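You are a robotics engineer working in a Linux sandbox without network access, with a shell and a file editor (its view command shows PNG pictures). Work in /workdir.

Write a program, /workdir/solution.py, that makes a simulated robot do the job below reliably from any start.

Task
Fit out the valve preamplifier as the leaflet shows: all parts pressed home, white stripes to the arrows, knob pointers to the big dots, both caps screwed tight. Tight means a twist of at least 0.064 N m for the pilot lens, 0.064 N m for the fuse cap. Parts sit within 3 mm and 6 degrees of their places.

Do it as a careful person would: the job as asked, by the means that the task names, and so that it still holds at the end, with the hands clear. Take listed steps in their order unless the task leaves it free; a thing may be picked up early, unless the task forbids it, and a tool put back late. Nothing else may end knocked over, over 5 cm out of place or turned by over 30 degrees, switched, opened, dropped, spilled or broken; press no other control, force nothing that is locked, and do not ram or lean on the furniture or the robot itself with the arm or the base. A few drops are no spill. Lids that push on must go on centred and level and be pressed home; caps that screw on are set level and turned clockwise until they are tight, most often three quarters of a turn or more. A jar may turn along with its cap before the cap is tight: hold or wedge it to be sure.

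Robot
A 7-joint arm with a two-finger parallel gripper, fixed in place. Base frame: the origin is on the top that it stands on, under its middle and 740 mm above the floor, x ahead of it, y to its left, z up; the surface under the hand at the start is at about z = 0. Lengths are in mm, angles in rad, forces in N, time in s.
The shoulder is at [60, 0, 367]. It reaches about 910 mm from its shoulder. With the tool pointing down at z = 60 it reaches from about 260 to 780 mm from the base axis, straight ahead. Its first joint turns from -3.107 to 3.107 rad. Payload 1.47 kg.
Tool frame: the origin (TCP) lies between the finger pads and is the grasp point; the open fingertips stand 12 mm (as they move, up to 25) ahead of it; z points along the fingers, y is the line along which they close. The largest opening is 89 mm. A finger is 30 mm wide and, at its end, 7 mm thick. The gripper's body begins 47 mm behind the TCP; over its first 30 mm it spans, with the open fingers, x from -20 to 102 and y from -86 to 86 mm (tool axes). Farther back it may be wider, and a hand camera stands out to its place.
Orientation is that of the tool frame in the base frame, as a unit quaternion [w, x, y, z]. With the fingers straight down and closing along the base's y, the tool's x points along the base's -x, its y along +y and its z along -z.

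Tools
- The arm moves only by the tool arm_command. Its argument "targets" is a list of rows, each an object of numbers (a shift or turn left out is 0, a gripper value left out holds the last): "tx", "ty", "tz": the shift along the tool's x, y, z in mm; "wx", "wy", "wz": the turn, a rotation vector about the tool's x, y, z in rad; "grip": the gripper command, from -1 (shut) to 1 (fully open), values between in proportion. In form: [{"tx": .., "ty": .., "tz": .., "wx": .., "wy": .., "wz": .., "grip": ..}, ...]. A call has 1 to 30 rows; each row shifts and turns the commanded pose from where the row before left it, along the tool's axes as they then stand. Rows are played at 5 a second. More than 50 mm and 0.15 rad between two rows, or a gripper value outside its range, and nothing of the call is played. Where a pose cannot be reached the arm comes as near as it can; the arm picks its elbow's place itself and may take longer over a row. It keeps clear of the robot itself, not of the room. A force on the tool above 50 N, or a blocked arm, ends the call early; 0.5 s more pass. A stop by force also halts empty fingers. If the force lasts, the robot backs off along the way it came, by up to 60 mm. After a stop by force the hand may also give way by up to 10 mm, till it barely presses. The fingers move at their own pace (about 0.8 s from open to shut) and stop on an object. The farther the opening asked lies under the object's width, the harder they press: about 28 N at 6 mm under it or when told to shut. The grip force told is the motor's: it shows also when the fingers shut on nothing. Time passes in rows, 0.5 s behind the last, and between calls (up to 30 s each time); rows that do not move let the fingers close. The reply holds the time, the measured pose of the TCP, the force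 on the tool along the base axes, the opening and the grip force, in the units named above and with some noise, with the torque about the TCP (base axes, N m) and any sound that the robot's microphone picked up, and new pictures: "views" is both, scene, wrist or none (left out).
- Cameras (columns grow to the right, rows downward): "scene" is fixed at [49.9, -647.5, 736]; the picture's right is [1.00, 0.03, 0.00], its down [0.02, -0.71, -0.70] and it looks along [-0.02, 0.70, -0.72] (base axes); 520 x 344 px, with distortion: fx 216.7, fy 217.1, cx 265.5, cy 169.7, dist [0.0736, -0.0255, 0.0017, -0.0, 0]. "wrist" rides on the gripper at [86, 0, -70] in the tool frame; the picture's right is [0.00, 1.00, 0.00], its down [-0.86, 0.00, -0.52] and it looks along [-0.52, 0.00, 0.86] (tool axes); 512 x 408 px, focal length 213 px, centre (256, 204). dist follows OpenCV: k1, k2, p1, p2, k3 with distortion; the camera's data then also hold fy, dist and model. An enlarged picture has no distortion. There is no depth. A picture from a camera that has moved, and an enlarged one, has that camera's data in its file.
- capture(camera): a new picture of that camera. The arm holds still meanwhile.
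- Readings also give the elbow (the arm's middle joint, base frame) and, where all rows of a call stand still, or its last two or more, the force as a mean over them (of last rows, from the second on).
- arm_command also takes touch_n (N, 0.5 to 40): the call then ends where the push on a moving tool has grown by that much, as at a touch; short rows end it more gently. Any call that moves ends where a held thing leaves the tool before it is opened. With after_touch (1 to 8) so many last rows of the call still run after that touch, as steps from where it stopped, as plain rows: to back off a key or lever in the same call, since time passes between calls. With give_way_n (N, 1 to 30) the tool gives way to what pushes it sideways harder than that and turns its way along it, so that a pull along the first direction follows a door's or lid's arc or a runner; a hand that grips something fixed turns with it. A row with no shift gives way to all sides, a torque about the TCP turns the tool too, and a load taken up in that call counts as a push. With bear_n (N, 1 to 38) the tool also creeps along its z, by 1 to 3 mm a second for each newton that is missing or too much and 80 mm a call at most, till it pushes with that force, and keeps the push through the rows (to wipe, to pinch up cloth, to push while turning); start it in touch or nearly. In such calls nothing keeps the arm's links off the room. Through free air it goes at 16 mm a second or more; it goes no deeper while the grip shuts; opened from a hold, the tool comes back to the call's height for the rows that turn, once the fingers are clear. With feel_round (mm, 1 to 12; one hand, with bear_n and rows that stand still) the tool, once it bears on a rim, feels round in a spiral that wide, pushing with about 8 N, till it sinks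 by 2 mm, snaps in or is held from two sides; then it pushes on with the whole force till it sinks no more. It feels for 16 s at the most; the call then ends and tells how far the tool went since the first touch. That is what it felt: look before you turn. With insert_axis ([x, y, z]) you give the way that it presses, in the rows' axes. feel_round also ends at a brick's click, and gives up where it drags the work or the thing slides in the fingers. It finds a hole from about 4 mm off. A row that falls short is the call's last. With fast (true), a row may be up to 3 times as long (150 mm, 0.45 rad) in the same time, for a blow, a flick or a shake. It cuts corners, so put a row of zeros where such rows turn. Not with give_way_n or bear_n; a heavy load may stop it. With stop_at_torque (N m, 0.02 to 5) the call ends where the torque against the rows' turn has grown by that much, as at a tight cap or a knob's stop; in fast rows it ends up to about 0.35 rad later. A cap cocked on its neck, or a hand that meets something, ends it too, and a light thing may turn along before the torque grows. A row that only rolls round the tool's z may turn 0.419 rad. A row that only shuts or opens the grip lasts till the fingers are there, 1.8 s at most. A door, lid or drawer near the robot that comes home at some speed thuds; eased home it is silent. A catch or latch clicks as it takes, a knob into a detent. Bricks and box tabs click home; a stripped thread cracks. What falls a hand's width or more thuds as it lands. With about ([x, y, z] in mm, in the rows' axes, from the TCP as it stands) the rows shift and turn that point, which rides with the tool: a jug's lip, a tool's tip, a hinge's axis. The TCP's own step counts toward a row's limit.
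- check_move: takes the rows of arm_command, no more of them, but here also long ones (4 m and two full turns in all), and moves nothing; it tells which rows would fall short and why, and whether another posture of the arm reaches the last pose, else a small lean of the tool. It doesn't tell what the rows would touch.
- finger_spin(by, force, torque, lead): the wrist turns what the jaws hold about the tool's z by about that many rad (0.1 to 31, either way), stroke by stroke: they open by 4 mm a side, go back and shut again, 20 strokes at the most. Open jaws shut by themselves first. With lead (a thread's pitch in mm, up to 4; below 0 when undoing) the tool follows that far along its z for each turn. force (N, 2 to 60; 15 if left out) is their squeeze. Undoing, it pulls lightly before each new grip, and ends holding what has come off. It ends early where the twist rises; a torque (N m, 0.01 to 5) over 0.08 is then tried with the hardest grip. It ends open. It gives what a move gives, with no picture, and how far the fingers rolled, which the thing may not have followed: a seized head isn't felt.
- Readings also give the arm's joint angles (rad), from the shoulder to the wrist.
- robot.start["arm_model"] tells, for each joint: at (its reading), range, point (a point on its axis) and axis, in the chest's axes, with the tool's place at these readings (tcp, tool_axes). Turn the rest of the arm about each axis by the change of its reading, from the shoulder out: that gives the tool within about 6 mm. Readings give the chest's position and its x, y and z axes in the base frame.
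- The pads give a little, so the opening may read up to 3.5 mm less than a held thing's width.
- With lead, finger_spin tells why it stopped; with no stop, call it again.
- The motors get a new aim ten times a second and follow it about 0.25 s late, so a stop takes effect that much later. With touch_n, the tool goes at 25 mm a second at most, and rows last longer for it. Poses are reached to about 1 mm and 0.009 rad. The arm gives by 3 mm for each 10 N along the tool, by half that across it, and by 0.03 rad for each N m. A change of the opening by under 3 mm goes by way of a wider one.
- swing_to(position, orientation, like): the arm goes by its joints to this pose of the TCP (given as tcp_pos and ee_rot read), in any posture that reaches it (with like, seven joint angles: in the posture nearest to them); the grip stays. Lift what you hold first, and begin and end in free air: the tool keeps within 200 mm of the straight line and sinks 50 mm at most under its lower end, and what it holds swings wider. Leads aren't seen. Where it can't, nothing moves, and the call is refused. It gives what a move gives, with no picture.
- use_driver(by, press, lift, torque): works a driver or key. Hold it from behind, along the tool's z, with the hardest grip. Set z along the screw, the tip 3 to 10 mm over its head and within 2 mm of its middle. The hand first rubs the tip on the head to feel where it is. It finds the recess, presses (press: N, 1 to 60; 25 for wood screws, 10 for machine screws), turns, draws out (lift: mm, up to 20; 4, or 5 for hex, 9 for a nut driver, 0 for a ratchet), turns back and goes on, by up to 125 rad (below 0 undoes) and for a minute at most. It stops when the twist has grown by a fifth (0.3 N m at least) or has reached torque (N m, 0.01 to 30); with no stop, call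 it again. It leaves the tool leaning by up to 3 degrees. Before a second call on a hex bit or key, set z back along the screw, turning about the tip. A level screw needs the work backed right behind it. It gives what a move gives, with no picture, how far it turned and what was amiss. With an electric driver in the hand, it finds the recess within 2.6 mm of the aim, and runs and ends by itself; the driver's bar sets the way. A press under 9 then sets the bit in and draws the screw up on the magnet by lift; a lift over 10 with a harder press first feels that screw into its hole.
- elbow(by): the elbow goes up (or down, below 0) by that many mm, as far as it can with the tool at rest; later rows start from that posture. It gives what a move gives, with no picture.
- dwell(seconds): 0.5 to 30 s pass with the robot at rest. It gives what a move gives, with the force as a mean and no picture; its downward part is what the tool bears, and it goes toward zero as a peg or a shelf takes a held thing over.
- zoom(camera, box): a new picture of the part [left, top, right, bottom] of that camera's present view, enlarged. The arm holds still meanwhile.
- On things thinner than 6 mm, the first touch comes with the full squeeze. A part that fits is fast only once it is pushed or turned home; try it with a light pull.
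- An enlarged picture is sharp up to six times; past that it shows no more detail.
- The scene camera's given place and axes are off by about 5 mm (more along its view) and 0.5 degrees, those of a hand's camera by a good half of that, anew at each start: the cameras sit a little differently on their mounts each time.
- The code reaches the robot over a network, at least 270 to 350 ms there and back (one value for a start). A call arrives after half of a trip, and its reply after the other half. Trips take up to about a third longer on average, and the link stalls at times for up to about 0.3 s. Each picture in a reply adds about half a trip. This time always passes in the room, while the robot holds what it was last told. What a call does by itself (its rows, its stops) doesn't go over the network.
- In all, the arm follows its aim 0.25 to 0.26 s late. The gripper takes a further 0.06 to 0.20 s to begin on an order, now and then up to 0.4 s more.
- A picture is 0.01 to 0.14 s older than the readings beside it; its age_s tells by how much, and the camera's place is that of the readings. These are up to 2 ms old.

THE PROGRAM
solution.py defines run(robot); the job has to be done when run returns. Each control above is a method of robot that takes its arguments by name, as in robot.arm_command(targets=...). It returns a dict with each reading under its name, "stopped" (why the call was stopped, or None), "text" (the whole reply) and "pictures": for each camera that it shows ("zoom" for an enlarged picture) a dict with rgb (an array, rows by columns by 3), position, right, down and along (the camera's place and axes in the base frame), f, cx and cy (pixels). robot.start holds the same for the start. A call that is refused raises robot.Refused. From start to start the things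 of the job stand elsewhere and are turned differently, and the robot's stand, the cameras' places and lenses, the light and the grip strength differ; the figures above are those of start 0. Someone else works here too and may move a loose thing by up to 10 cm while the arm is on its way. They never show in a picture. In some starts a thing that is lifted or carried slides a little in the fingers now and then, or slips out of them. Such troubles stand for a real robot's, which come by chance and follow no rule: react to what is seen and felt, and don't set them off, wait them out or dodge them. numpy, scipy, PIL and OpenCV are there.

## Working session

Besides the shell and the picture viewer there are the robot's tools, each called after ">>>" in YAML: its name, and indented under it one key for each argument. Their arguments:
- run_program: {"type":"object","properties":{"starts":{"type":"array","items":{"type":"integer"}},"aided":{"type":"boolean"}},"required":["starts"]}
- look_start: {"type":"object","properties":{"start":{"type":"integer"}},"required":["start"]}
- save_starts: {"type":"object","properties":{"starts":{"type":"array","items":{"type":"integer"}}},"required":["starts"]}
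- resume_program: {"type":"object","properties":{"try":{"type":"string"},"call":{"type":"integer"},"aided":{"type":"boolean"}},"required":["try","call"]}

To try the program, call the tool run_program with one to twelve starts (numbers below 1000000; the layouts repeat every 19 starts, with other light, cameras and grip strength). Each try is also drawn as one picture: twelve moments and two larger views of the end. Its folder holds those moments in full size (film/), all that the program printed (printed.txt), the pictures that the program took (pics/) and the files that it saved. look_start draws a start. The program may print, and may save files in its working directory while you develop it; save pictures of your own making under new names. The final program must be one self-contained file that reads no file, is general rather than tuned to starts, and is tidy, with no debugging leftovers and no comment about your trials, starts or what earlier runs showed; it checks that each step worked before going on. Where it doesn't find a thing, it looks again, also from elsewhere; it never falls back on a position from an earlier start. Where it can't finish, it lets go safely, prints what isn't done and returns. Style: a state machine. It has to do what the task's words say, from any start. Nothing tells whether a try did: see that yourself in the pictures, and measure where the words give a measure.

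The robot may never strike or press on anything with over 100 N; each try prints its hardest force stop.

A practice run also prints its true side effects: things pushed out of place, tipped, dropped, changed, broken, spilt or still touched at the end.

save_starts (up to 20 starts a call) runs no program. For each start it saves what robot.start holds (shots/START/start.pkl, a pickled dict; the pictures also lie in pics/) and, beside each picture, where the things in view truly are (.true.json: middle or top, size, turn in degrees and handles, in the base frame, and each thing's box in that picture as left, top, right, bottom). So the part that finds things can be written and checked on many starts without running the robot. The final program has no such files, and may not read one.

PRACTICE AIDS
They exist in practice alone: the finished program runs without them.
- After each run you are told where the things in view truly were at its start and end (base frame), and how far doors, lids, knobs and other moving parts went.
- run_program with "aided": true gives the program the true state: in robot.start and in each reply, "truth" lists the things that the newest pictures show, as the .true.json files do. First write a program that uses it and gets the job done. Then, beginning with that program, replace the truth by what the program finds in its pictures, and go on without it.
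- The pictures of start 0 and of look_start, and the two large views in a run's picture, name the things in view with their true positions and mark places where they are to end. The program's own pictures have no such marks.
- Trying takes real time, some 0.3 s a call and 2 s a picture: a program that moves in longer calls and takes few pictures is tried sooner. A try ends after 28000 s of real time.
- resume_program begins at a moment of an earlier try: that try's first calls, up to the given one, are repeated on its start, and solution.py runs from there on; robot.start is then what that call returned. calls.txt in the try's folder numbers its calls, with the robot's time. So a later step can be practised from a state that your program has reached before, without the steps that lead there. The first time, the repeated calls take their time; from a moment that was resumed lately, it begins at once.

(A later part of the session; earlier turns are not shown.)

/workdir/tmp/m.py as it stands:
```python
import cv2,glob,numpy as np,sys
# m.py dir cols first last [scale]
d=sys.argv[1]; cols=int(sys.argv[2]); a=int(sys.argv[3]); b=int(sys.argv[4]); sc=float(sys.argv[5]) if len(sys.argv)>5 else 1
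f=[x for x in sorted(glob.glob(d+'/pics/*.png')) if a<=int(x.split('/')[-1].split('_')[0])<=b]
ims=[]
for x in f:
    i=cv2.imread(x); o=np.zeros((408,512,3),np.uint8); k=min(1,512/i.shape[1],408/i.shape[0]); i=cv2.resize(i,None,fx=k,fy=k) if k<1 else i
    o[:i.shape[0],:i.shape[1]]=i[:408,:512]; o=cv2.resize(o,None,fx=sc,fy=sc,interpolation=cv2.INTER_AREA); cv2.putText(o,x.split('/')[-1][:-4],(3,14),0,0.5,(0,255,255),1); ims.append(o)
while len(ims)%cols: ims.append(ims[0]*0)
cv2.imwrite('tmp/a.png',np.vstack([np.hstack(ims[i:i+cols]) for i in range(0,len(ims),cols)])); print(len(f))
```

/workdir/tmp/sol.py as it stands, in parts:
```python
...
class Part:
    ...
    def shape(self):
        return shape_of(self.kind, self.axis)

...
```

View /workdir/runs/035_start325/film.png

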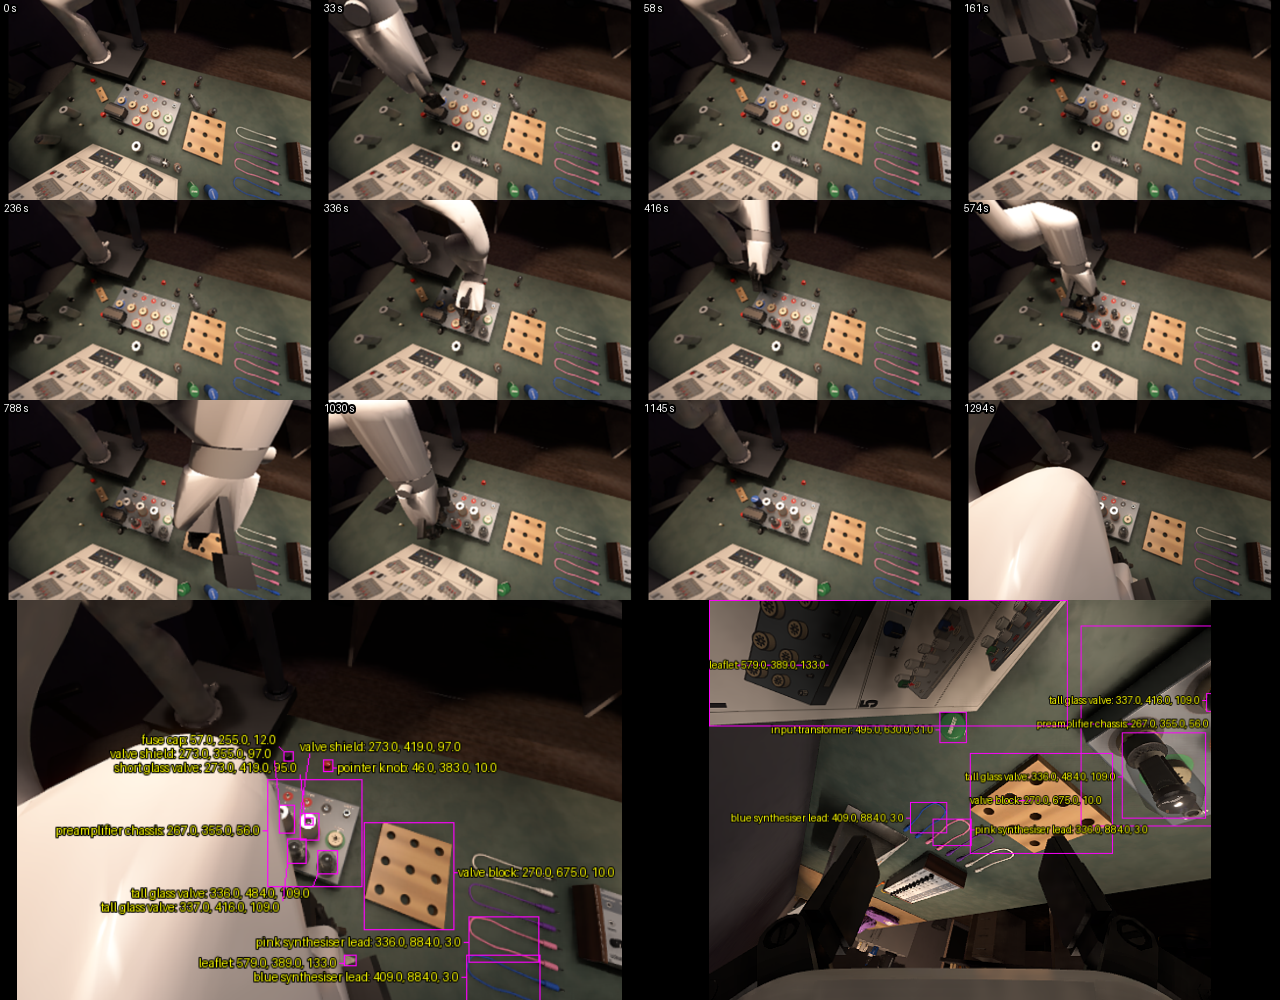

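```bash
cd /workdir; ls runs/035_start325/film; ls runs/035_start325/pics | grep png | tail -130 | tr '\n' ' ' | cut -c1-400; cat runs/035_start325/pics/200_zoom.json; echo; awk '$4=="zoom"{n++; print n, $1, $2}' runs/035_start325/calls.txt | awk '$3>640 && $3<1060' | tr '\n' ';'
```

```text
00_0s.png
01_33s.png
02_58s.png
03_161s.png
04_236s.png
05_336s.png
06_416s.png
07_574s.png
08_788s.png
09_1030s.png
10_1145s.png
11_1294s.png
623_zoom.png 626_zoom.png 629_zoom.png 632_zoom.png 638_zoom.png 639_zoom.png 641_zoom.png 642_zoom.png 644_zoom.png 645_zoom.png 647_zoom.png 648_zoom.png 650_zoom.png 651_zoom.png 653_zoom.png 654_zoom.png 656_zoom.png 658_zoom.png 660_zoom.png 661_zoom.png 663_zoom.png 664_zoom.png 666_zoom.png 667_zoom.png 669_zoom.png 670_zoom.png 672_zoom.png 673_zoom.png 675_zoom.png 676_zoom.png 678_zoom.p
{"position": [199.3, 538.8, 221.2], "right": [0.8222, -0.4924, -0.2855], "down": [-0.3993, -0.8564, 0.3273], "along": [-0.4057, -0.1552, -0.9007], "f": 459.9, "cx": 337.0, "cy": 369.1, "age_s": 0.027}
105 391 651.5;106 394 654.8;107 397 659.6;108 400 664.3;109 409 678.6;110 411 680.2;111 426 701.5;112 431 709.9;113 434 712.6;114 437 720.5;115 446 735.2;116 448 736.7;117 463 758.2;118 466 762.3;119 469 767.4;120 472 772.6;121 487 795.6;122 490 799.4;123 493 803.1;124 496 806.1;125 499 810.1;126 502 814.3;127 505 820.3;128 508 824.0;129 511 828.0;130 514 832.3;131 517 835.9;132 520 838.3;133 523 840.8;134 526 843.4;135 529 848.8;136 532 852.6;137 535 858.3;138 539 870.2;139 548 885.7;140 550 887.7;141 558 899.2;142 561 907.0;143 564 911.4;144 567 917.7;145 570 920.9;146 573 925.4;147 576 928.4;148 579 932.7;149 582 936.1;150 585 940.3;151 591 958.1;152 592 958.5;153 594 960.6;154 595 961.1;155 597 963.1;156 598 963.7;157 600 965.7;158 601 966.2;159 603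 968.2;160 604 968.6;161 606 970.7;162 607 971.2;163 609 974.0;164 610 974.4;165 612 976.5;166 613 977.0;167 615 979.1;168 616 979.5;169 618 981.6;170 619 982.1;171 621 984.6;172 622 985.1;173 624 991.7;174 625 992.2;175 627 995.0;176 628 995.5;177 630 997.5;178 631 998.0;179 633 1000.8;180 634 1001.3;181 636 1003.4;182 637 1003.8;183 639 1006.0;184 640 1006.5;185 642 1009.3;186 643 1009.8;187 645 1012.4;188 646 1012.9;189 650 1033.7;190 655 1045.0;191 658 1048.0;192 661 1053.5;
```

```bash
cd /workdir; ls runs/035_start325/pics | grep png | sed 's/_zoom.png//' | sort -n | tr '\n' ' '
```

```text
000_scene.png 000_wrist.png 004 006 008 009 011 013 015 016 018 020 022 023 025 027 029 030 033 034 036 037 040 041 044 045 047 048 051 052 054 055 058 059 061 062 065 066 068 069 076 079 085 089 092 095 118 121 125 128 131 135 147 162 165 169 180 182 194 197 200 203 207 210 220 222 235 238 241 246 250 253 263 265 272 276 279 282 285 288 291 295 304 306 319 322 325 329 332 341 343 355 358 361 365 368 371 381 383 390 393 396 399 405 414 416 431 434 437 440 450 452 467 472 476 479 488 490 506 509 512 515 531 534 537 540 543 546 549 552 555 559 562 565 568 571 574 577 580 584 594 596 604 607 610 613 616 620 623 626 629 632 638 639 641 642 644 645 647 648 650 651 653 654 656 658 660 661 663 664 666 667 669 670 672 673 675 676 678 679 681 682 684 685 687 688 690 691 693 694 699 704 707 710 716 717 719 720 722 723 725 726 728 729 732 733 735 736 738 739 741 742 744 745 747 748 750 751 753 754 756 757 759 760 762 763 765 766 768 769 771 772 779 784 787 790 796 797 799 800 802 803 805 806 808 809 811 813 815 816 818 819 821 822 824 825 827 828 830 831 833 834 836 837 839 840 842 843 845 846 848 849 851 852 857 860 863 868 
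```

```bash
cd /workdir; python3 tmp/m.py runs/035_start325 6 531 632 0.42
```

```text
30
```

View /workdir/tmp/a.png

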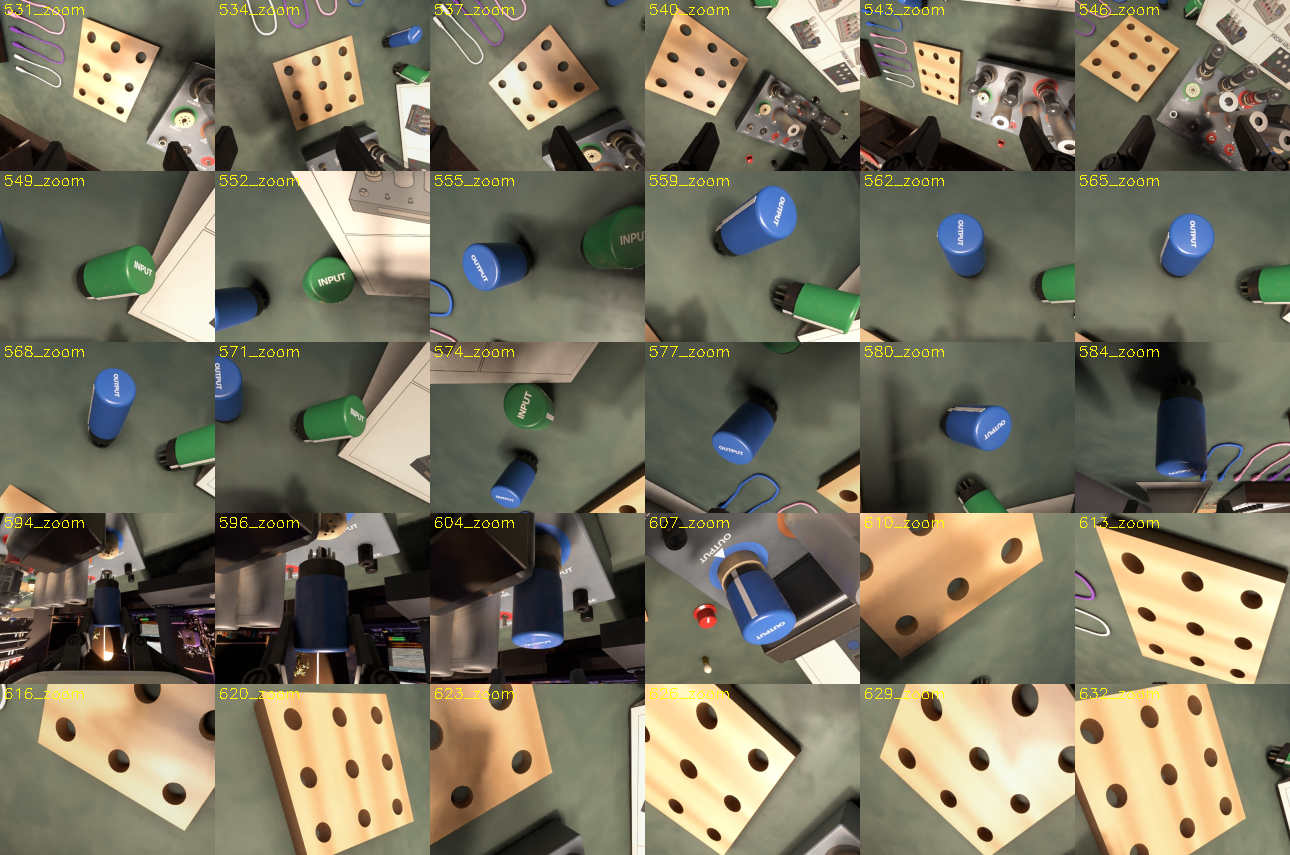

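```bash
cd /workdir; ls runs/035_start323/pics | grep png | sed 's/_zoom.png//' | sort -n | awk '$1>850' | tr '\n' ' '; cat src/30_parts.py src/35_finding.py
```

```text
859 862 865 868 877 879 887 890 893 896 906 908 917 920 923 926 936 938 947 951 954 957 966 968 981 984 989 1001 1010 1013 1018 1029 1038 1041 1047 1058 1067 1070 1075 1086 1101 1104 1109 1120 1122 1137 1140 1143 1146 1149 1152 1155 1159 1160 1162 1163 1165 1166 1168 1169 1171 1172 1174 1175 1177 1178 1180 1181 1183 1184 1186 1187 1189 1190 1192 1193 1195 1196 1198 1199 1201 1202 1204 1205 1207 1208 1210 1211 1213 1214 1218 1221 1229 1232 1239 1242 1245 1248 1251 1254 1257 1260 1263 1266 1269 1273 1274 1276 1277 1279 1280 1282 1283 1285 1286 1288 1289 1291 1292 1294 1295 1297 1298 1300 1301 1303 1304 1307 1308 1310 1311 1313 1314 1316 1317 1319 1320 1322 1323 1325 1326 1328 1329 1334 1337 1340 1343 1350 1353 1360 1363 1371 1374 1377 1380 1383 1386 1389 

# --------------------------------------------------------------------- parts

class Shape:
    """A body of revolution round z, with its foot at z = 0.

    outline lists (radius, height) from foot to top, creases the sharp rings, paints the stretches of
    surface (from, to, paint). waists are where the fingers may hold it (radius, from, to); mark is the
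    course of its white line (from, to, width); core is what blocks the view where the outline is glass.
    A thin one can be taken lying only if the fingers sink to the ground, by so many mm more than they otherwise may.
    """

    def __init__(self, outline, creases, paints, waists, mark=None, core=None):
        self.outline = np.array(outline, float)
        self.creases, self.paints, self.waists, self.mark = creases, paints, waists, mark
        self.radius, self.height = self.outline.max(0)
        self.has_pins, self.sink = outline[0][1] > 0, 1.8 * (self.radius < 6)
        radii, heights = np.array(core or outline, float).T
        self.core = heights + 1e-4 * np.arange(len(heights)), radii
        self.stencils = {}

    def skin(self):
        """Points all over it."""
        outline = np.r_[[(0, 0), (9.7, 1), (9.7, 13.5)], self.outline[1:]] if self.has_pins else self.outline
        rings = np.concatenate([np.linspace(a, b, int(norm(b - a) / 4) + 2) for a, b in zip(outline, outline[1:])])
        return (rings[:, :1, None] * level(np.arange(12) * np.pi / 6) + rings[:, 1:, None] * Z).reshape(-1, 3)

    def visible(self, points, eye):
        path = points[:, None] + np.geomspace(0.7, 110, 24)[:, None] * unit(eye - points)[:, None]
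        return np.all(norm(path[..., :2]) > np.interp(path[..., 2], *self.core, left=0, right=0) - 0.35, 1)

    def edges(self, eye, spacing=1.6):
        """Points and tangents of the edges that show from this place."""
        off, side = norm(eye[:2]) + 1e-6, heading_of(eye)
        starts, ends = self.outline[:-1], self.outline[1:]
        normals = unit(ends - starts)[:, ::-1] * vec(1, -1)
        found = []

        def facing(normal, radius, height, angles):
            return normal[0] * (off * np.cos(angles) - radius) + normal[1] * (eye[2] - height) > 0

        def ring(radius, height, keep=None):
            angles = np.linspace(-np.pi, np.pi, int(2 * np.pi * radius / spacing) + 4, endpoint=False)
            angles = side + (angles if keep is None else angles[keep(angles)])
            found.append(np.c_[radius * level(angles) + height * Z, level(angles + np.pi / 2)])

        for (radius, height), end, normal in zip(starts, ends, normals):
            cosine = (radius * normal[0] - normal[1] * (eye[2] - height)) / (normal[0] * off + 1e-9)
            if abs(cosine) < 1:
                count = int(norm(end - (radius, height)) / spacing * off / norm(eye - height * Z)) + 1
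                line = (radius, height) + np.outer((np.arange(count) + 0.5) / count, end - (radius, height))
                for way in level(side + np.arccos(cosine) * vec(-1, 1)):
                    tangent = -normal[1] * way + normal[0] * Z
                    found.append(np.c_[np.outer(line[:, 0], way) + np.outer(line[:, 1], Z), np.tile(tangent, (count, 1))])
        for (radius, height), below, above in zip(starts[1:], normals, normals[1:]):
            if (radius, height) not in self.creases:
                ring(radius, height, lambda a: facing(below, radius, height, a) != facing(above, radius, height, a))
        for radius, height in self.creases:
            ring(radius, height)
        found = np.concatenate(found)
        found = found[self.visible(found[:, :3], eye)]
        return found[:, :3], found[:, 3:]

    def patches(self, eye, count):
        """For each paint, points on it that face this place; none where it does not show."""
        shares, angles = (np.arange(160) * 0.618) % 1, np.linspace(0, 2 * np.pi, 160)
        found = []
        for start, end, _ in self.paints:
            way = np.subtract(end, start)
            radius, height = (start + np.outer(0.15 + 0.7 * shares, way)).T
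            points = radius[:, None] * level(angles) + height[:, None] * Z
            normals = unit(way[1] * level(angles) - way[0] * Z)
            points = points[(np.sum(normals * unit(eye - points), 1) > 0.3) & self.visible(points, eye)]
            found.append(points[np.linspace(0, len(points) - 1, count).astype(int)] if len(points) > 12 else None)
        return found

    def halo(self, eye, count):
        """Points that show a little outside its outline."""
        rings = np.concatenate([circle(0, 0, height, radius + 0.1)[:, :3] for radius, height in self.outline])
        frame = Pose(Z * self.height / 2, axes_from(eye - Z * self.height / 2, Z))
        local, distance = frame.into(rings), norm(eye - frame.p)
        flat = local * (distance / (distance - local[:, 2:])) * vec(1, 1, 0)
        ways = level(np.linspace(0, 2 * np.pi, count, endpoint=False))
        return frame.out(flat[np.argmax(ways @ flat.T, 1)] + 5 * ways)

    def stencil(self, slant, distance, count):
        """Edges, halo and paints in fixed numbers, as seen from this angle to the axis; and which paints show."""
        key = slant, distance, count
        if key not in self.stencils:
            eye = self.height / 2 * Z + distance * vec(np.sin(slant), 0, np.cos(slant))
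            points, tangents = self.edges(eye)
            some = np.linspace(0, len(points) - 1, count).astype(int)
            patches = self.patches(eye, count // 6)
            shown = [k for k, patch in enumerate(patches) if patch is not None]
            points = np.concatenate([points[some] + 0.3 * tangents[some], points[some], self.halo(eye, count // 6)]
                                    + [patches[k] for k in shown])
            self.stencils[key] = np.c_[points, np.ones(len(points))].T.astype(np.float32), shown
        return self.stencils[key]


def valve(base, glass, micas, colour):
    foot, top = [(0, 13.5), (base, 13.5), (base, 34)], glass[-1][1]
    straight = [height for radius, height in glass if radius == max(glass)[0]]
    return Shape(foot + glass, foot[1:] + [(11.3, height) for height in micas],
                 [((base, 13.5), (base, 34), colour), ((11, micas[0]), (11, micas[1]), "smoke"), ((11.3, top - 8), (2, top - 2), "smoke")],
                 [(max(glass)[0], *straight), (base, 13.5, 34)], ((base, 15), (base, 32.5), 4.2), foot + [(11, 34), (11, top - 8), (0, top - 2)])


def transformer(colour):
    return Shape([(0, 13.5), (16, 13.5), (16, 25), (17.4, 25), (17.4, 68.8), (16.2, 70), (0, 70)],
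                 [(16, 13.5), (17.4, 25), (17, 69.6)],
                 [((17.4, 25), (17.4, 69), colour), ((16, 70), (0, 70), colour), ((16, 13.5), (16, 25), "black")],
                 [(17.4, 25, 68)], ((17.4, 28), (17.4, 66), 4.2))


def knob(colour, top):
    return Shape([(0, 0), (14.4, 0), (14.4, 1.2), (11, 2.8), (10.6, 19.5), (9.8, 20.3), (0, 20.3)],
                 [(14.4, 1.2), (10.2, 20)],
                 [((14.4, 1.3), (11, 2.9), colour), ((11, 3), (10.6, 19.5), colour), ((9.8, 20.3), (0, 20.3), top)],
                 [(11, 4, 19.5), (14.4, -2, 4)], ((9.2, 20.3), (3.5, 20.3), 2.0))


SHAPES = {
    "power valve": valve(16, [(15, 34), (18.4, 41), (18.4, 93), (13.5, 102), (7, 105.3), (0, 106)], (41.5, 90), "ebony"),
    "rectifier": valve(15.8, [(14, 34), (14, 83), (12.2, 88), (7, 92), (0, 93)], (41, 77), "red"),
    "pre valve": valve(15.8, [(14, 34), (14, 67), (12.2, 72), (7, 76), (0, 77)], (40.6, 61), "brown"),
    "shield": Shape([(0, 0), (19.7, 0), (19.7, 84.5), (17.7, 86.3), (0, 86.3)], [(19.7, 0), (17.7, 86.3), (7.9, 86.3)],
                    [((19.7, 0), (19.7, 84), "mirror"), ((17.7, 86.3), (7.9, 86.3), "steel"), ((7.9, 86.3), (0, 86.3), "smoke")],
                    [(19.7, 20, 84)]),
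    "input transformer": transformer("green"),
    "output transformer": transformer("blue"),
    "black knob": knob("black", "gloss"),
    "red knob": knob("red", "pink"),
    "bulb": Shape([(0, 0), (4.5, 0), (4.5, 13.5), (5.5, 19), (5.5, 23), (3.6, 26.8), (0, 28)], [(4.5, 0), (4.5, 13.5)],
                  [((4.5, 0), (4.5, 13.5), "brass"), ((5.3, 24), (1.5, 28.4), "cream")], [(5.5, 18, 24)]),
    "fuse": Shape([(0, 0), (3, 0), (3, 32), (0, 32)], [(3, 0), (3, 26), (3, 32)],
                  [((3, 12), (3, 32), "glass")], [(3, 14, 32)]),
    "lens": Shape([(0, 0), (12.6, 0), (12.6, 17.5), (12.2, 17.5), (12.2, 24), (10, 28.3), (5.5, 31.2), (0, 32)],
                  [(12.6, 0), (12.4, 17.5)],
                  [((12.6, 0), (12.6, 17), "mirror"), ((12.2, 18), (12.2, 24), "red"), ((11, 27.8), (3, 32.8), "red")], [(12.4, 2, 24)]),
    "fuse cap": Shape([(0, 0), (11.6, 0), (11.6, 22.8), (10.4, 24), (0, 24)], [(11.6, 0), (10.4, 24)],
                      [((11.6, 0), (11.6, 22), "black"), ((10.4, 24), (0, 24), "gloss")], [(11.5, 2, 23)]),
}
LYING_FUSE = Shape(SHAPES["fuse"].outline, [(3, 0), (3, 6), (3, 26), (3, 32)], [((3, 6), (3, 26), "cream")], [(3, 14, 32)])


def shape_of(kind, axis):
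    """A fuse shows its own colour only where it lies; in its block it takes on that of the wood."""
    return LYING_FUSE if kind == "fuse" and abs(axis[2]) < 0.5 else SHAPES[kind]


# ------------------------------------------------------------- finding parts

TINT_LOW, TINT_STEP, TINT_COUNT = vec(-1.2, -1.5, -2.8), vec(0.025, 0.025, 0.2), (140, 110, 22)
POINTER_EDGES = np.array(list(product(np.linspace(2.3, 9.5, 30), (-1.1, 1.1), [20.6]))), np.tile(X, (60, 1))


@lru_cache(None)
def paint_table():
    """For each tint: how like each paint it is, and last, how like the bench or the blocks."""
    tints = np.float32(TINT_LOW + TINT_STEP * np.indices(TINT_COUNT).reshape(3, -1, 1).transpose(1, 2, 0))
    strange = strangeness(tints)
    layers = [likeness(tints, paint) * (1 if paint in MIRRORS else strange) for paint in PAINTS]
    return np.array([(127 * layer[:, 0]).astype(np.int8) for layer in layers + [np.maximum(1 - strange, likeness(tints, "wood"))]])


class Clues:
    """A picture's edges and tints, in a form against which many guesses are scored quickly."""

    def __init__(self, picture, screens):
        self.picture = picture
        columns, rows = np.meshgrid(*(np.linspace(0, size - 1, int(size) // 3) for size in picture.size))
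        depths = first_entry(picture.camera.p, np.stack([columns, rows, 1 + 0 * rows], -1) @ np.linalg.inv(picture.matrix).T, screens)
        depths = cv2.resize(np.minimum(depths + 4, 9999).astype(np.int16), picture.size.astype(int), interpolation=cv2.INTER_NEAREST)
        free, steps = picture.free(), np.round((picture.tints() - TINT_LOW) / TINT_STEP).astype(np.int32)
        self.tints = np.ravel_multi_index(cv2.split(steps), TINT_COUNT, "clip").astype(np.int32).ravel()
        self.cosine, self.sine = ((127 * layer).astype(np.int8).ravel() for layer in cv2.split(picture.edges(1.7)))
        self.depths = (depths * free).astype(np.int16).ravel()

    def foreign(self):
        """Near 1 where the picture shows neither the bench nor a block."""
        return 1 - paint_table()[-1][self.tints].reshape(self.picture.rgb.shape[:2]) / np.float32(127)

    def tally(self, shape, feet, axes, count, totals):
        """Adds for each guess how well its edges, its halo and each of its paints agree, and how much of each shows."""
        picture, camera, middles = self.picture, self.picture.camera, feet + axes * shape.height / 2
        chosen = np.flatnonzero(picture.inside(picture.project(middles), -10))
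        if not len(chosen):
            return
        sights = camera.p - middles[chosen]
        views = 100 * np.round(angle_between(sights, axes[chosen]) / 0.12) + np.round(np.log(norm(sights)) / 0.5)
        lens = np.array([[1, 0, 0.5], [0, 1, 0.5], [0, 0, 1]]) @ picture.matrix
        across = unit(np.cross(axes[chosen], sights))
        frames = np.stack([np.cross(across, axes[chosen]), across, axes[chosen], feet[chosen] - camera.p])
        frames = np.float32(frames @ lens.T)
        width, height = picture.size.astype(np.int32)
        for view in np.unique(views):
            stencil, shown = shape.stencil(0.12 * (view // 100), np.exp(0.5 * (view % 100)), count)
            layers = np.repeat([-1] + [list(PAINTS).index(shape.paints[k][2]) for k in shown], count // 6)
            starts = np.r_[0, count + np.arange(len(shown) + 1) * (count // 6)]
            sizes, group = np.diff(starts, append=count + len(layers)), np.flatnonzero(views == view)
            for some in np.array_split(group, len(group) // 1500 + 1):
                u, v, depth = frames[:, some].T @ stencil
                u, v = u / depth, v / depth
                du, dv = u[:, :count] - u[:, count:2 * count], v[:, :count] - v[:, count:2 * count]
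                index = np.clip(v[:, count:], 0, height - 1).astype(np.int32) * width
                index += np.clip(u[:, count:], 0, width - 1).astype(np.int32)
                rim, seen = index[:, :count], np.float32(depth[:, count:] < self.depths[index])
                agree = self.cosine[rim] * (dv * dv - du * du) - self.sine[rim] * (2 * du * dv)
                agree /= du * du + dv * dv + 1e-9
                values = np.c_[agree, paint_table()[layers, self.tints[index[:, count:]]]] * seen / 127
                sums = np.add.reduceat(np.stack([values, seen], 1), starts, 2) / sizes
                totals[np.ix_(chosen[some], (0, 1), [0, 1] + [k + 2 for k in shown])] += sums * sums[:, 1:, :1]


def agreements(shape, feet, axes, clues, count=36):
    totals = np.zeros((len(feet), 2, 2 + len(shape.paints)), np.float32)
    for one in clues:
        one.tally(shape, feet, axes, count, totals)
    return np.maximum(totals[:, 0], 0) / (totals[:, 1] + 1e-3), totals[:, 1] / (totals[:, 1] + 0.25)


def merits(shape, feet, axes, clues, count=36):
    """How well the pictures bear out these guesses, from 0 to 1."""
    values, seen = agreements(shape, feet, axes, clues, count)
    paints = np.exp((np.sum(seen[:, 2:] * np.log(values[:, 2:] + 0.03), 1) - 0.2) / (seen[:, 2:].sum(1) + 0.1))
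    return seen[:, 0] * values[:, 0] * (0.6 + 0.4 * values[:, 1]) * paints ** 0.5


@dataclass(eq=False)
class Part:
    """A part; where it has a stripe or a pointer and that was seen, its x axis points to it."""
    kind: str
    pose: Pose
    merit: float = 0.0
    marked: bool = False
    sure: bool = False
    fallen: bool = False
    moves: int = 0

    @property
    def shape(self):
        return shape_of(self.kind, self.axis)

    @property
    def axis(self):
        return self.pose.R[:, 2]

    @property
    def middle(self):
        return self.pose.out(Z * self.shape.height / 2)

    @property
    def stands(self):
        return self.axis[2] > 0.99

    @property
    def freedoms(self):
        """Whether its height and slope, and whether its heading are in doubt. A thin part is taken to lie flat."""
        leans = abs(self.axis[2]) < 0.999
        return leans and not (self.shape.sink and abs(self.axis[2]) < 0.02), leans

    @property
    def sink(self):
        return 0.0 if self.stands else self.shape.sink

    @property
    def solid(self):
        return Cylinder(self.shape.radius, 0, self.shape.height, self.pose)

    def enters(self, other):
        spine = self.pose.out(np.outer(np.linspace(*self.shape.outline[[0, -1], 1] + vec(3, -3), 9), Z))
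        return np.sort(other.solid.distance(spine))[1] < 0.3 * self.shape.radius

    def clashes(self, other):
        return norm(self.pose.p - other.pose.p) < 220 and (self.enters(other) or other.enters(self))

    def turned(self, angle):
        return replace(self, pose=self.pose @ upright(0 * Z, angle))


def polish(part, clues, steps):
    """Moves a guess uphill."""
    shape, middle, axis = part.shape, part.middle, part.axis
    rises, sways = ([-1.0, 0, 1] if free else [0.0] for free in part.freedoms)
    moves = np.array(list(product([-1.0, 0, 1], [-1.0, 0, 1], rises, rises, sways)))
    for step in steps:
        axes = unit(axis + moves[:, 3:] @ axes_from(axis, Z)[:, :2].T * 2 * step / shape.height)
        middles = middle + step * moves[:, :3]
        scores = merits(shape, middles - axes * shape.height / 2, axes, clues, 72)
        middle, axis = middles[scores.argmax()], axes[scores.argmax()]
    return Part(part.kind, Pose(middle - axis * shape.height / 2, axes_from(axis, X)), scores.max())


def best_guesses(kind, shape, lots, clues, count):
    """The best of many lots of feet and axes, each at a place of its own."""
    hopeful = []
    for feet, axes in lots:
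        scores = merits(shape, feet, axes, clues)
        hopeful.append([column[scores > 0.03] for column in (feet, axes, scores)])
    feet, axes, scores = map(np.concatenate, zip(*hopeful))
    middles, found = feet + axes * shape.height / 2, []
    while len(found) < count and scores.any():
        best = scores.argmax()
        found.append(polish(Part(kind, Pose(feet[best], axes_from(axes[best], X))), clues, (1.5, 1.5, 0.75)))
        scores[(norm(middles - middles[best]) < 0.8 * shape.radius + 6) & (axes @ axes[best] > 0.5)] = 0
    return found


def refine(part, pictures, screens, reaches=(2.5, 1.5, 0.8, 0.5)):
    """Fits a part to close pictures; gives it anew, and the share of its edges that were met."""
    rises, sways = part.freedoms
    slack = vec(4, 4, 3, 0.1, 0.1, 0.1) if rises else vec(4, 4, 0.3, 0.003, 0.003, 0.1 * sways)
    pose, share = fit(part.shape.edges, part.pose, pictures, slack, reaches, screens)
    return replace(part, pose=pose), share


def mark_evidence(part, picture, screens, angles):
    """For each angle round a part: how much a picture shows a white line there, and how well it could."""
    slack = vec(1, 1, 1, 0.002, 0.002, 0)
    part = replace(part, pose=fit(part.shape.edges, part.pose, [picture], slack, (1, 0.6, 0.4), screens)[0])
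    start, end, width = part.shape.mark
    radius, height = np.linspace(start, end, 12).T
    ways = level(angles[:, None, None] + np.outer(width / radius, (-0.85, -0.25, 0, 0.25, 0.85)))
    points = part.pose.out(radius[:, None, None] * ways + height[:, None, None] * Z)
    across, up = unit(np.subtract(end, start))
    normals, eye = (up * level(angles) - across * Z) @ part.pose.R.T, picture.camera.p
    pixels = picture.project(points)
    white = pick(picture.tones(max(0.1 * width * picture.scale(part.middle), 0.5)).min(-1), pixels)
    shown = (pick(picture.free(), pixels).min(-1) > 0.99) & ~hidden(points[:, :, 2], eye, screens)
    contrast = np.where(shown, white[..., 1:4].min(-1) - np.maximum(white[..., 0], white[..., 4]), np.nan)
    contrast = np.take_along_axis(np.sort(contrast, 1), (0.3 * shown.sum(1)).astype(int)[:, None], 1)[:, 0]
    facing = np.sum(normals * unit(eye - points[:, 6, 2]), -1)
    dazzled = np.clip((5.55 - np.median(white[..., [0, 4]], (1, 2))) / 0.4, 0.1, 1)
    return np.nan_to_num(contrast), np.clip((facing - 0.2) / 0.4, 0, 1) * (shown.mean(1) > 0.6) * dazzled


def pointer_twist(part, pictures, screens):
    """By how much the long edges of a knob's pointer are turned from its x axis; 0 if no picture shows them well."""
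    fits = [fit(lambda eye: POINTER_EDGES, part.pose, [picture], vec(2, 2, 0, 0, 0, 1), (0.9, 0.5, 0.4), screens) for picture in pictures]
    return np.mean([heading_of(pose.R[:, 0] @ part.pose.R) for pose, share in fits if share > 0.85] or [0.0])


def find_mark(part, pictures, screens):
    """The angle round a part's axis of its stripe or pointer, and how clearly that shows."""
    angles = np.arange(360) * DEG
    contrasts, weights = np.array([mark_evidence(part, picture, screens, angles) for picture in pictures]).transpose(1, 0, 2)
    score = np.sum(weights * np.sqrt(np.clip(contrasts, 0, 1)), 0) / (weights.sum(0) + 0.3)
    score = ndimage.uniform_filter1d(score, 3, mode="wrap")
    near = (score.argmax() + np.arange(-12, 13)) % 360
    angle = np.angle(np.sum(np.maximum(score[near] - 0.4 * score.max(), 0) * np.exp(1j * angles[near])))
    if part.stands and not part.shape.has_pins:
        angle += pointer_twist(part.turned(angle), pictures, screens)
    return angle, score.max()
```

```bash
cd /workdir; cat > tmp/m2.py <<'E'
import cv2,glob,numpy as np,sys
# m2.py dir cols scale n n n
d=sys.argv[1]; cols=int(sys.argv[2]); sc=float(sys.argv[3]); ims=[]
for n in sys.argv[4:]:
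    i=cv2.imread('%s/pics/%03d_zoom.png'%(d,int(n))); o=np.zeros((408,512,3),np.uint8); k=min(1,512/i.shape[1],408/i.shape[0]); i=cv2.resize(i,None,fx=k,fy=k) if k<1 else i
    o[:i.shape[0],:i.shape[1]]=i[:408,:512]; o=cv2.resize(o,None,fx=sc,fy=sc,interpolation=cv2.INTER_AREA); cv2.putText(o,n,(3,14),0,0.5,(0,255,255),1); ims.append(o)
while len(ims)%cols: ims.append(ims[0]*0)
cv2.imwrite('tmp/a.png',np.vstack([np.hstack(ims[i:i+cols]) for i in range(0,len(ims),cols)]))
E
python3 tmp/m2.py runs/035_start323 6 0.42 1101 1104 1109 1120 1122 1137 1140 1143 1146 1149 1152 1155 1218 1221 1229 1232 1239 1242 1245 1248 1334 1337 1340 1343 1350 1353 1360 1363 1371 1374; awk '$1>1030 && $1<1100' runs/035_start323/calls.txt | tr '\n' ';'
```

```text
1031 1754.8 s arm_command;1032 1755.8 s arm_command;1033 1756.9 s arm_command;1034 1758.9 s arm_command;1035 1760.5 s arm_command;1036 1762.0 s arm_command;1037 1763.0 s arm_command;1038 1763.4 s check_move;1039 1765.5 s arm_command;1040 1765.8 s zoom;1041 1766.4 s check_move;1042 1770.8 s arm_command;1043 1771.2 s zoom;1044 1774.3 s arm_command;1045 1778.7 s swing_to;1046 1779.4 s check_move;1047 1783.3 s arm_command;1048 1783.6 s zoom;1049 1784.8 s arm_command;1050 1786.5 s arm_command;1051 1788.0 s arm_command;1052 1789.0 s arm_command;1053 1790.0 s arm_command;1054 1791.3 s arm_command;1055 1792.8 s arm_command;1056 1794.8 s arm_command;1057 1801.7 s arm_command;1058 1803.2 s arm_command;1059 1803.5 s zoom;1060 1804.8 s arm_command;1061 1805.1 s zoom;1062 1806.6 s arm_command;1063 1807.6 s arm_command;1064 1808.6 s arm_command;1065 1809.7 s arm_command;1066 1810.7 s arm_command;1067 1811.7 s arm_command;1068 1812.8 s arm_command;1069 1814.3 s arm_command;1070 1816.7 s arm_command;1071 1817.8 s arm_command;1072 1820.2 s arm_command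;1073 1821.7 s swing_to;1074 1822.1 s check_move;1075 1823.5 s arm_command;1076 1823.9 s zoom;1077 1824.5 s check_move;1078 1827.1 s arm_command;1079 1827.4 s zoom;1080 1828.0 s check_move;1081 1829.7 s arm_command;1082 1830.0 s zoom;1083 1831.6 s check_move;1084 1833.5 s arm_command;1085 1833.8 s zoom;1086 1834.4 s check_move;1087 1837.6 s arm_command;1088 1838.0 s zoom;1089 1838.9 s check_move;1090 1840.0 s arm_command;1091 1840.4 s zoom;1092 1841.0 s check_move;1093 1844.4 s arm_command;1094 1844.7 s zoom;1095 1852.3 s arm_command;1096 1853.3 s arm_command;1097 1853.7 s zoom;1098 1854.2 s zoom;1099 1856.1 s arm_command;
```

View /workdir/tmp/a.png

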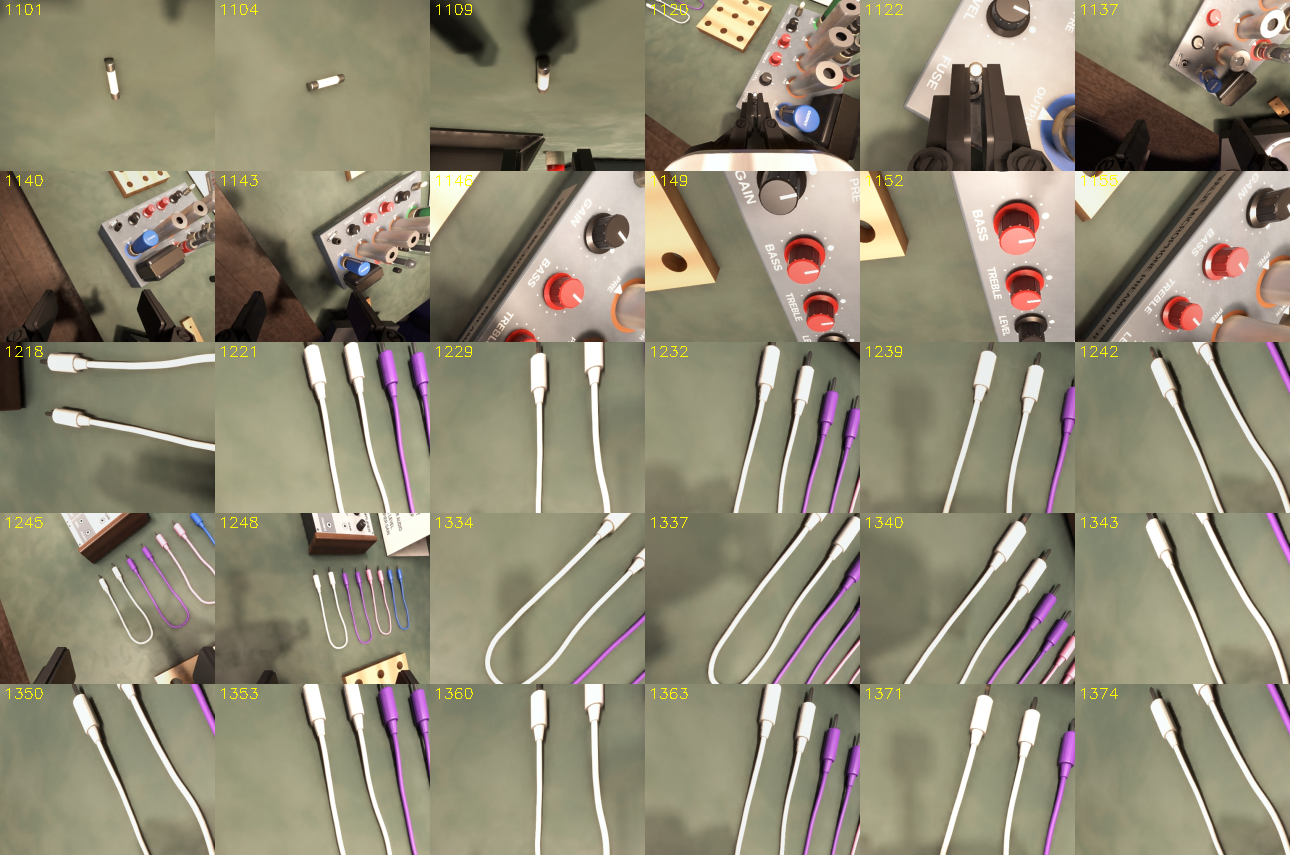

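```bash
cd /workdir; python3 tmp/m2.py runs/035_start323 6 0.42 981 984 989 1001 1010 1013 1018 1029 1038 1041 1047 1058 1067 1070 1075 1086 1101 1109 947 951 954 957 966 968; cp tmp/a.png tmp/b.png;  python3 tmp/m2.py runs/035_start323 3 0.85 1120 1122 1137 1140 1143 1109
```

```text
(no output)
```

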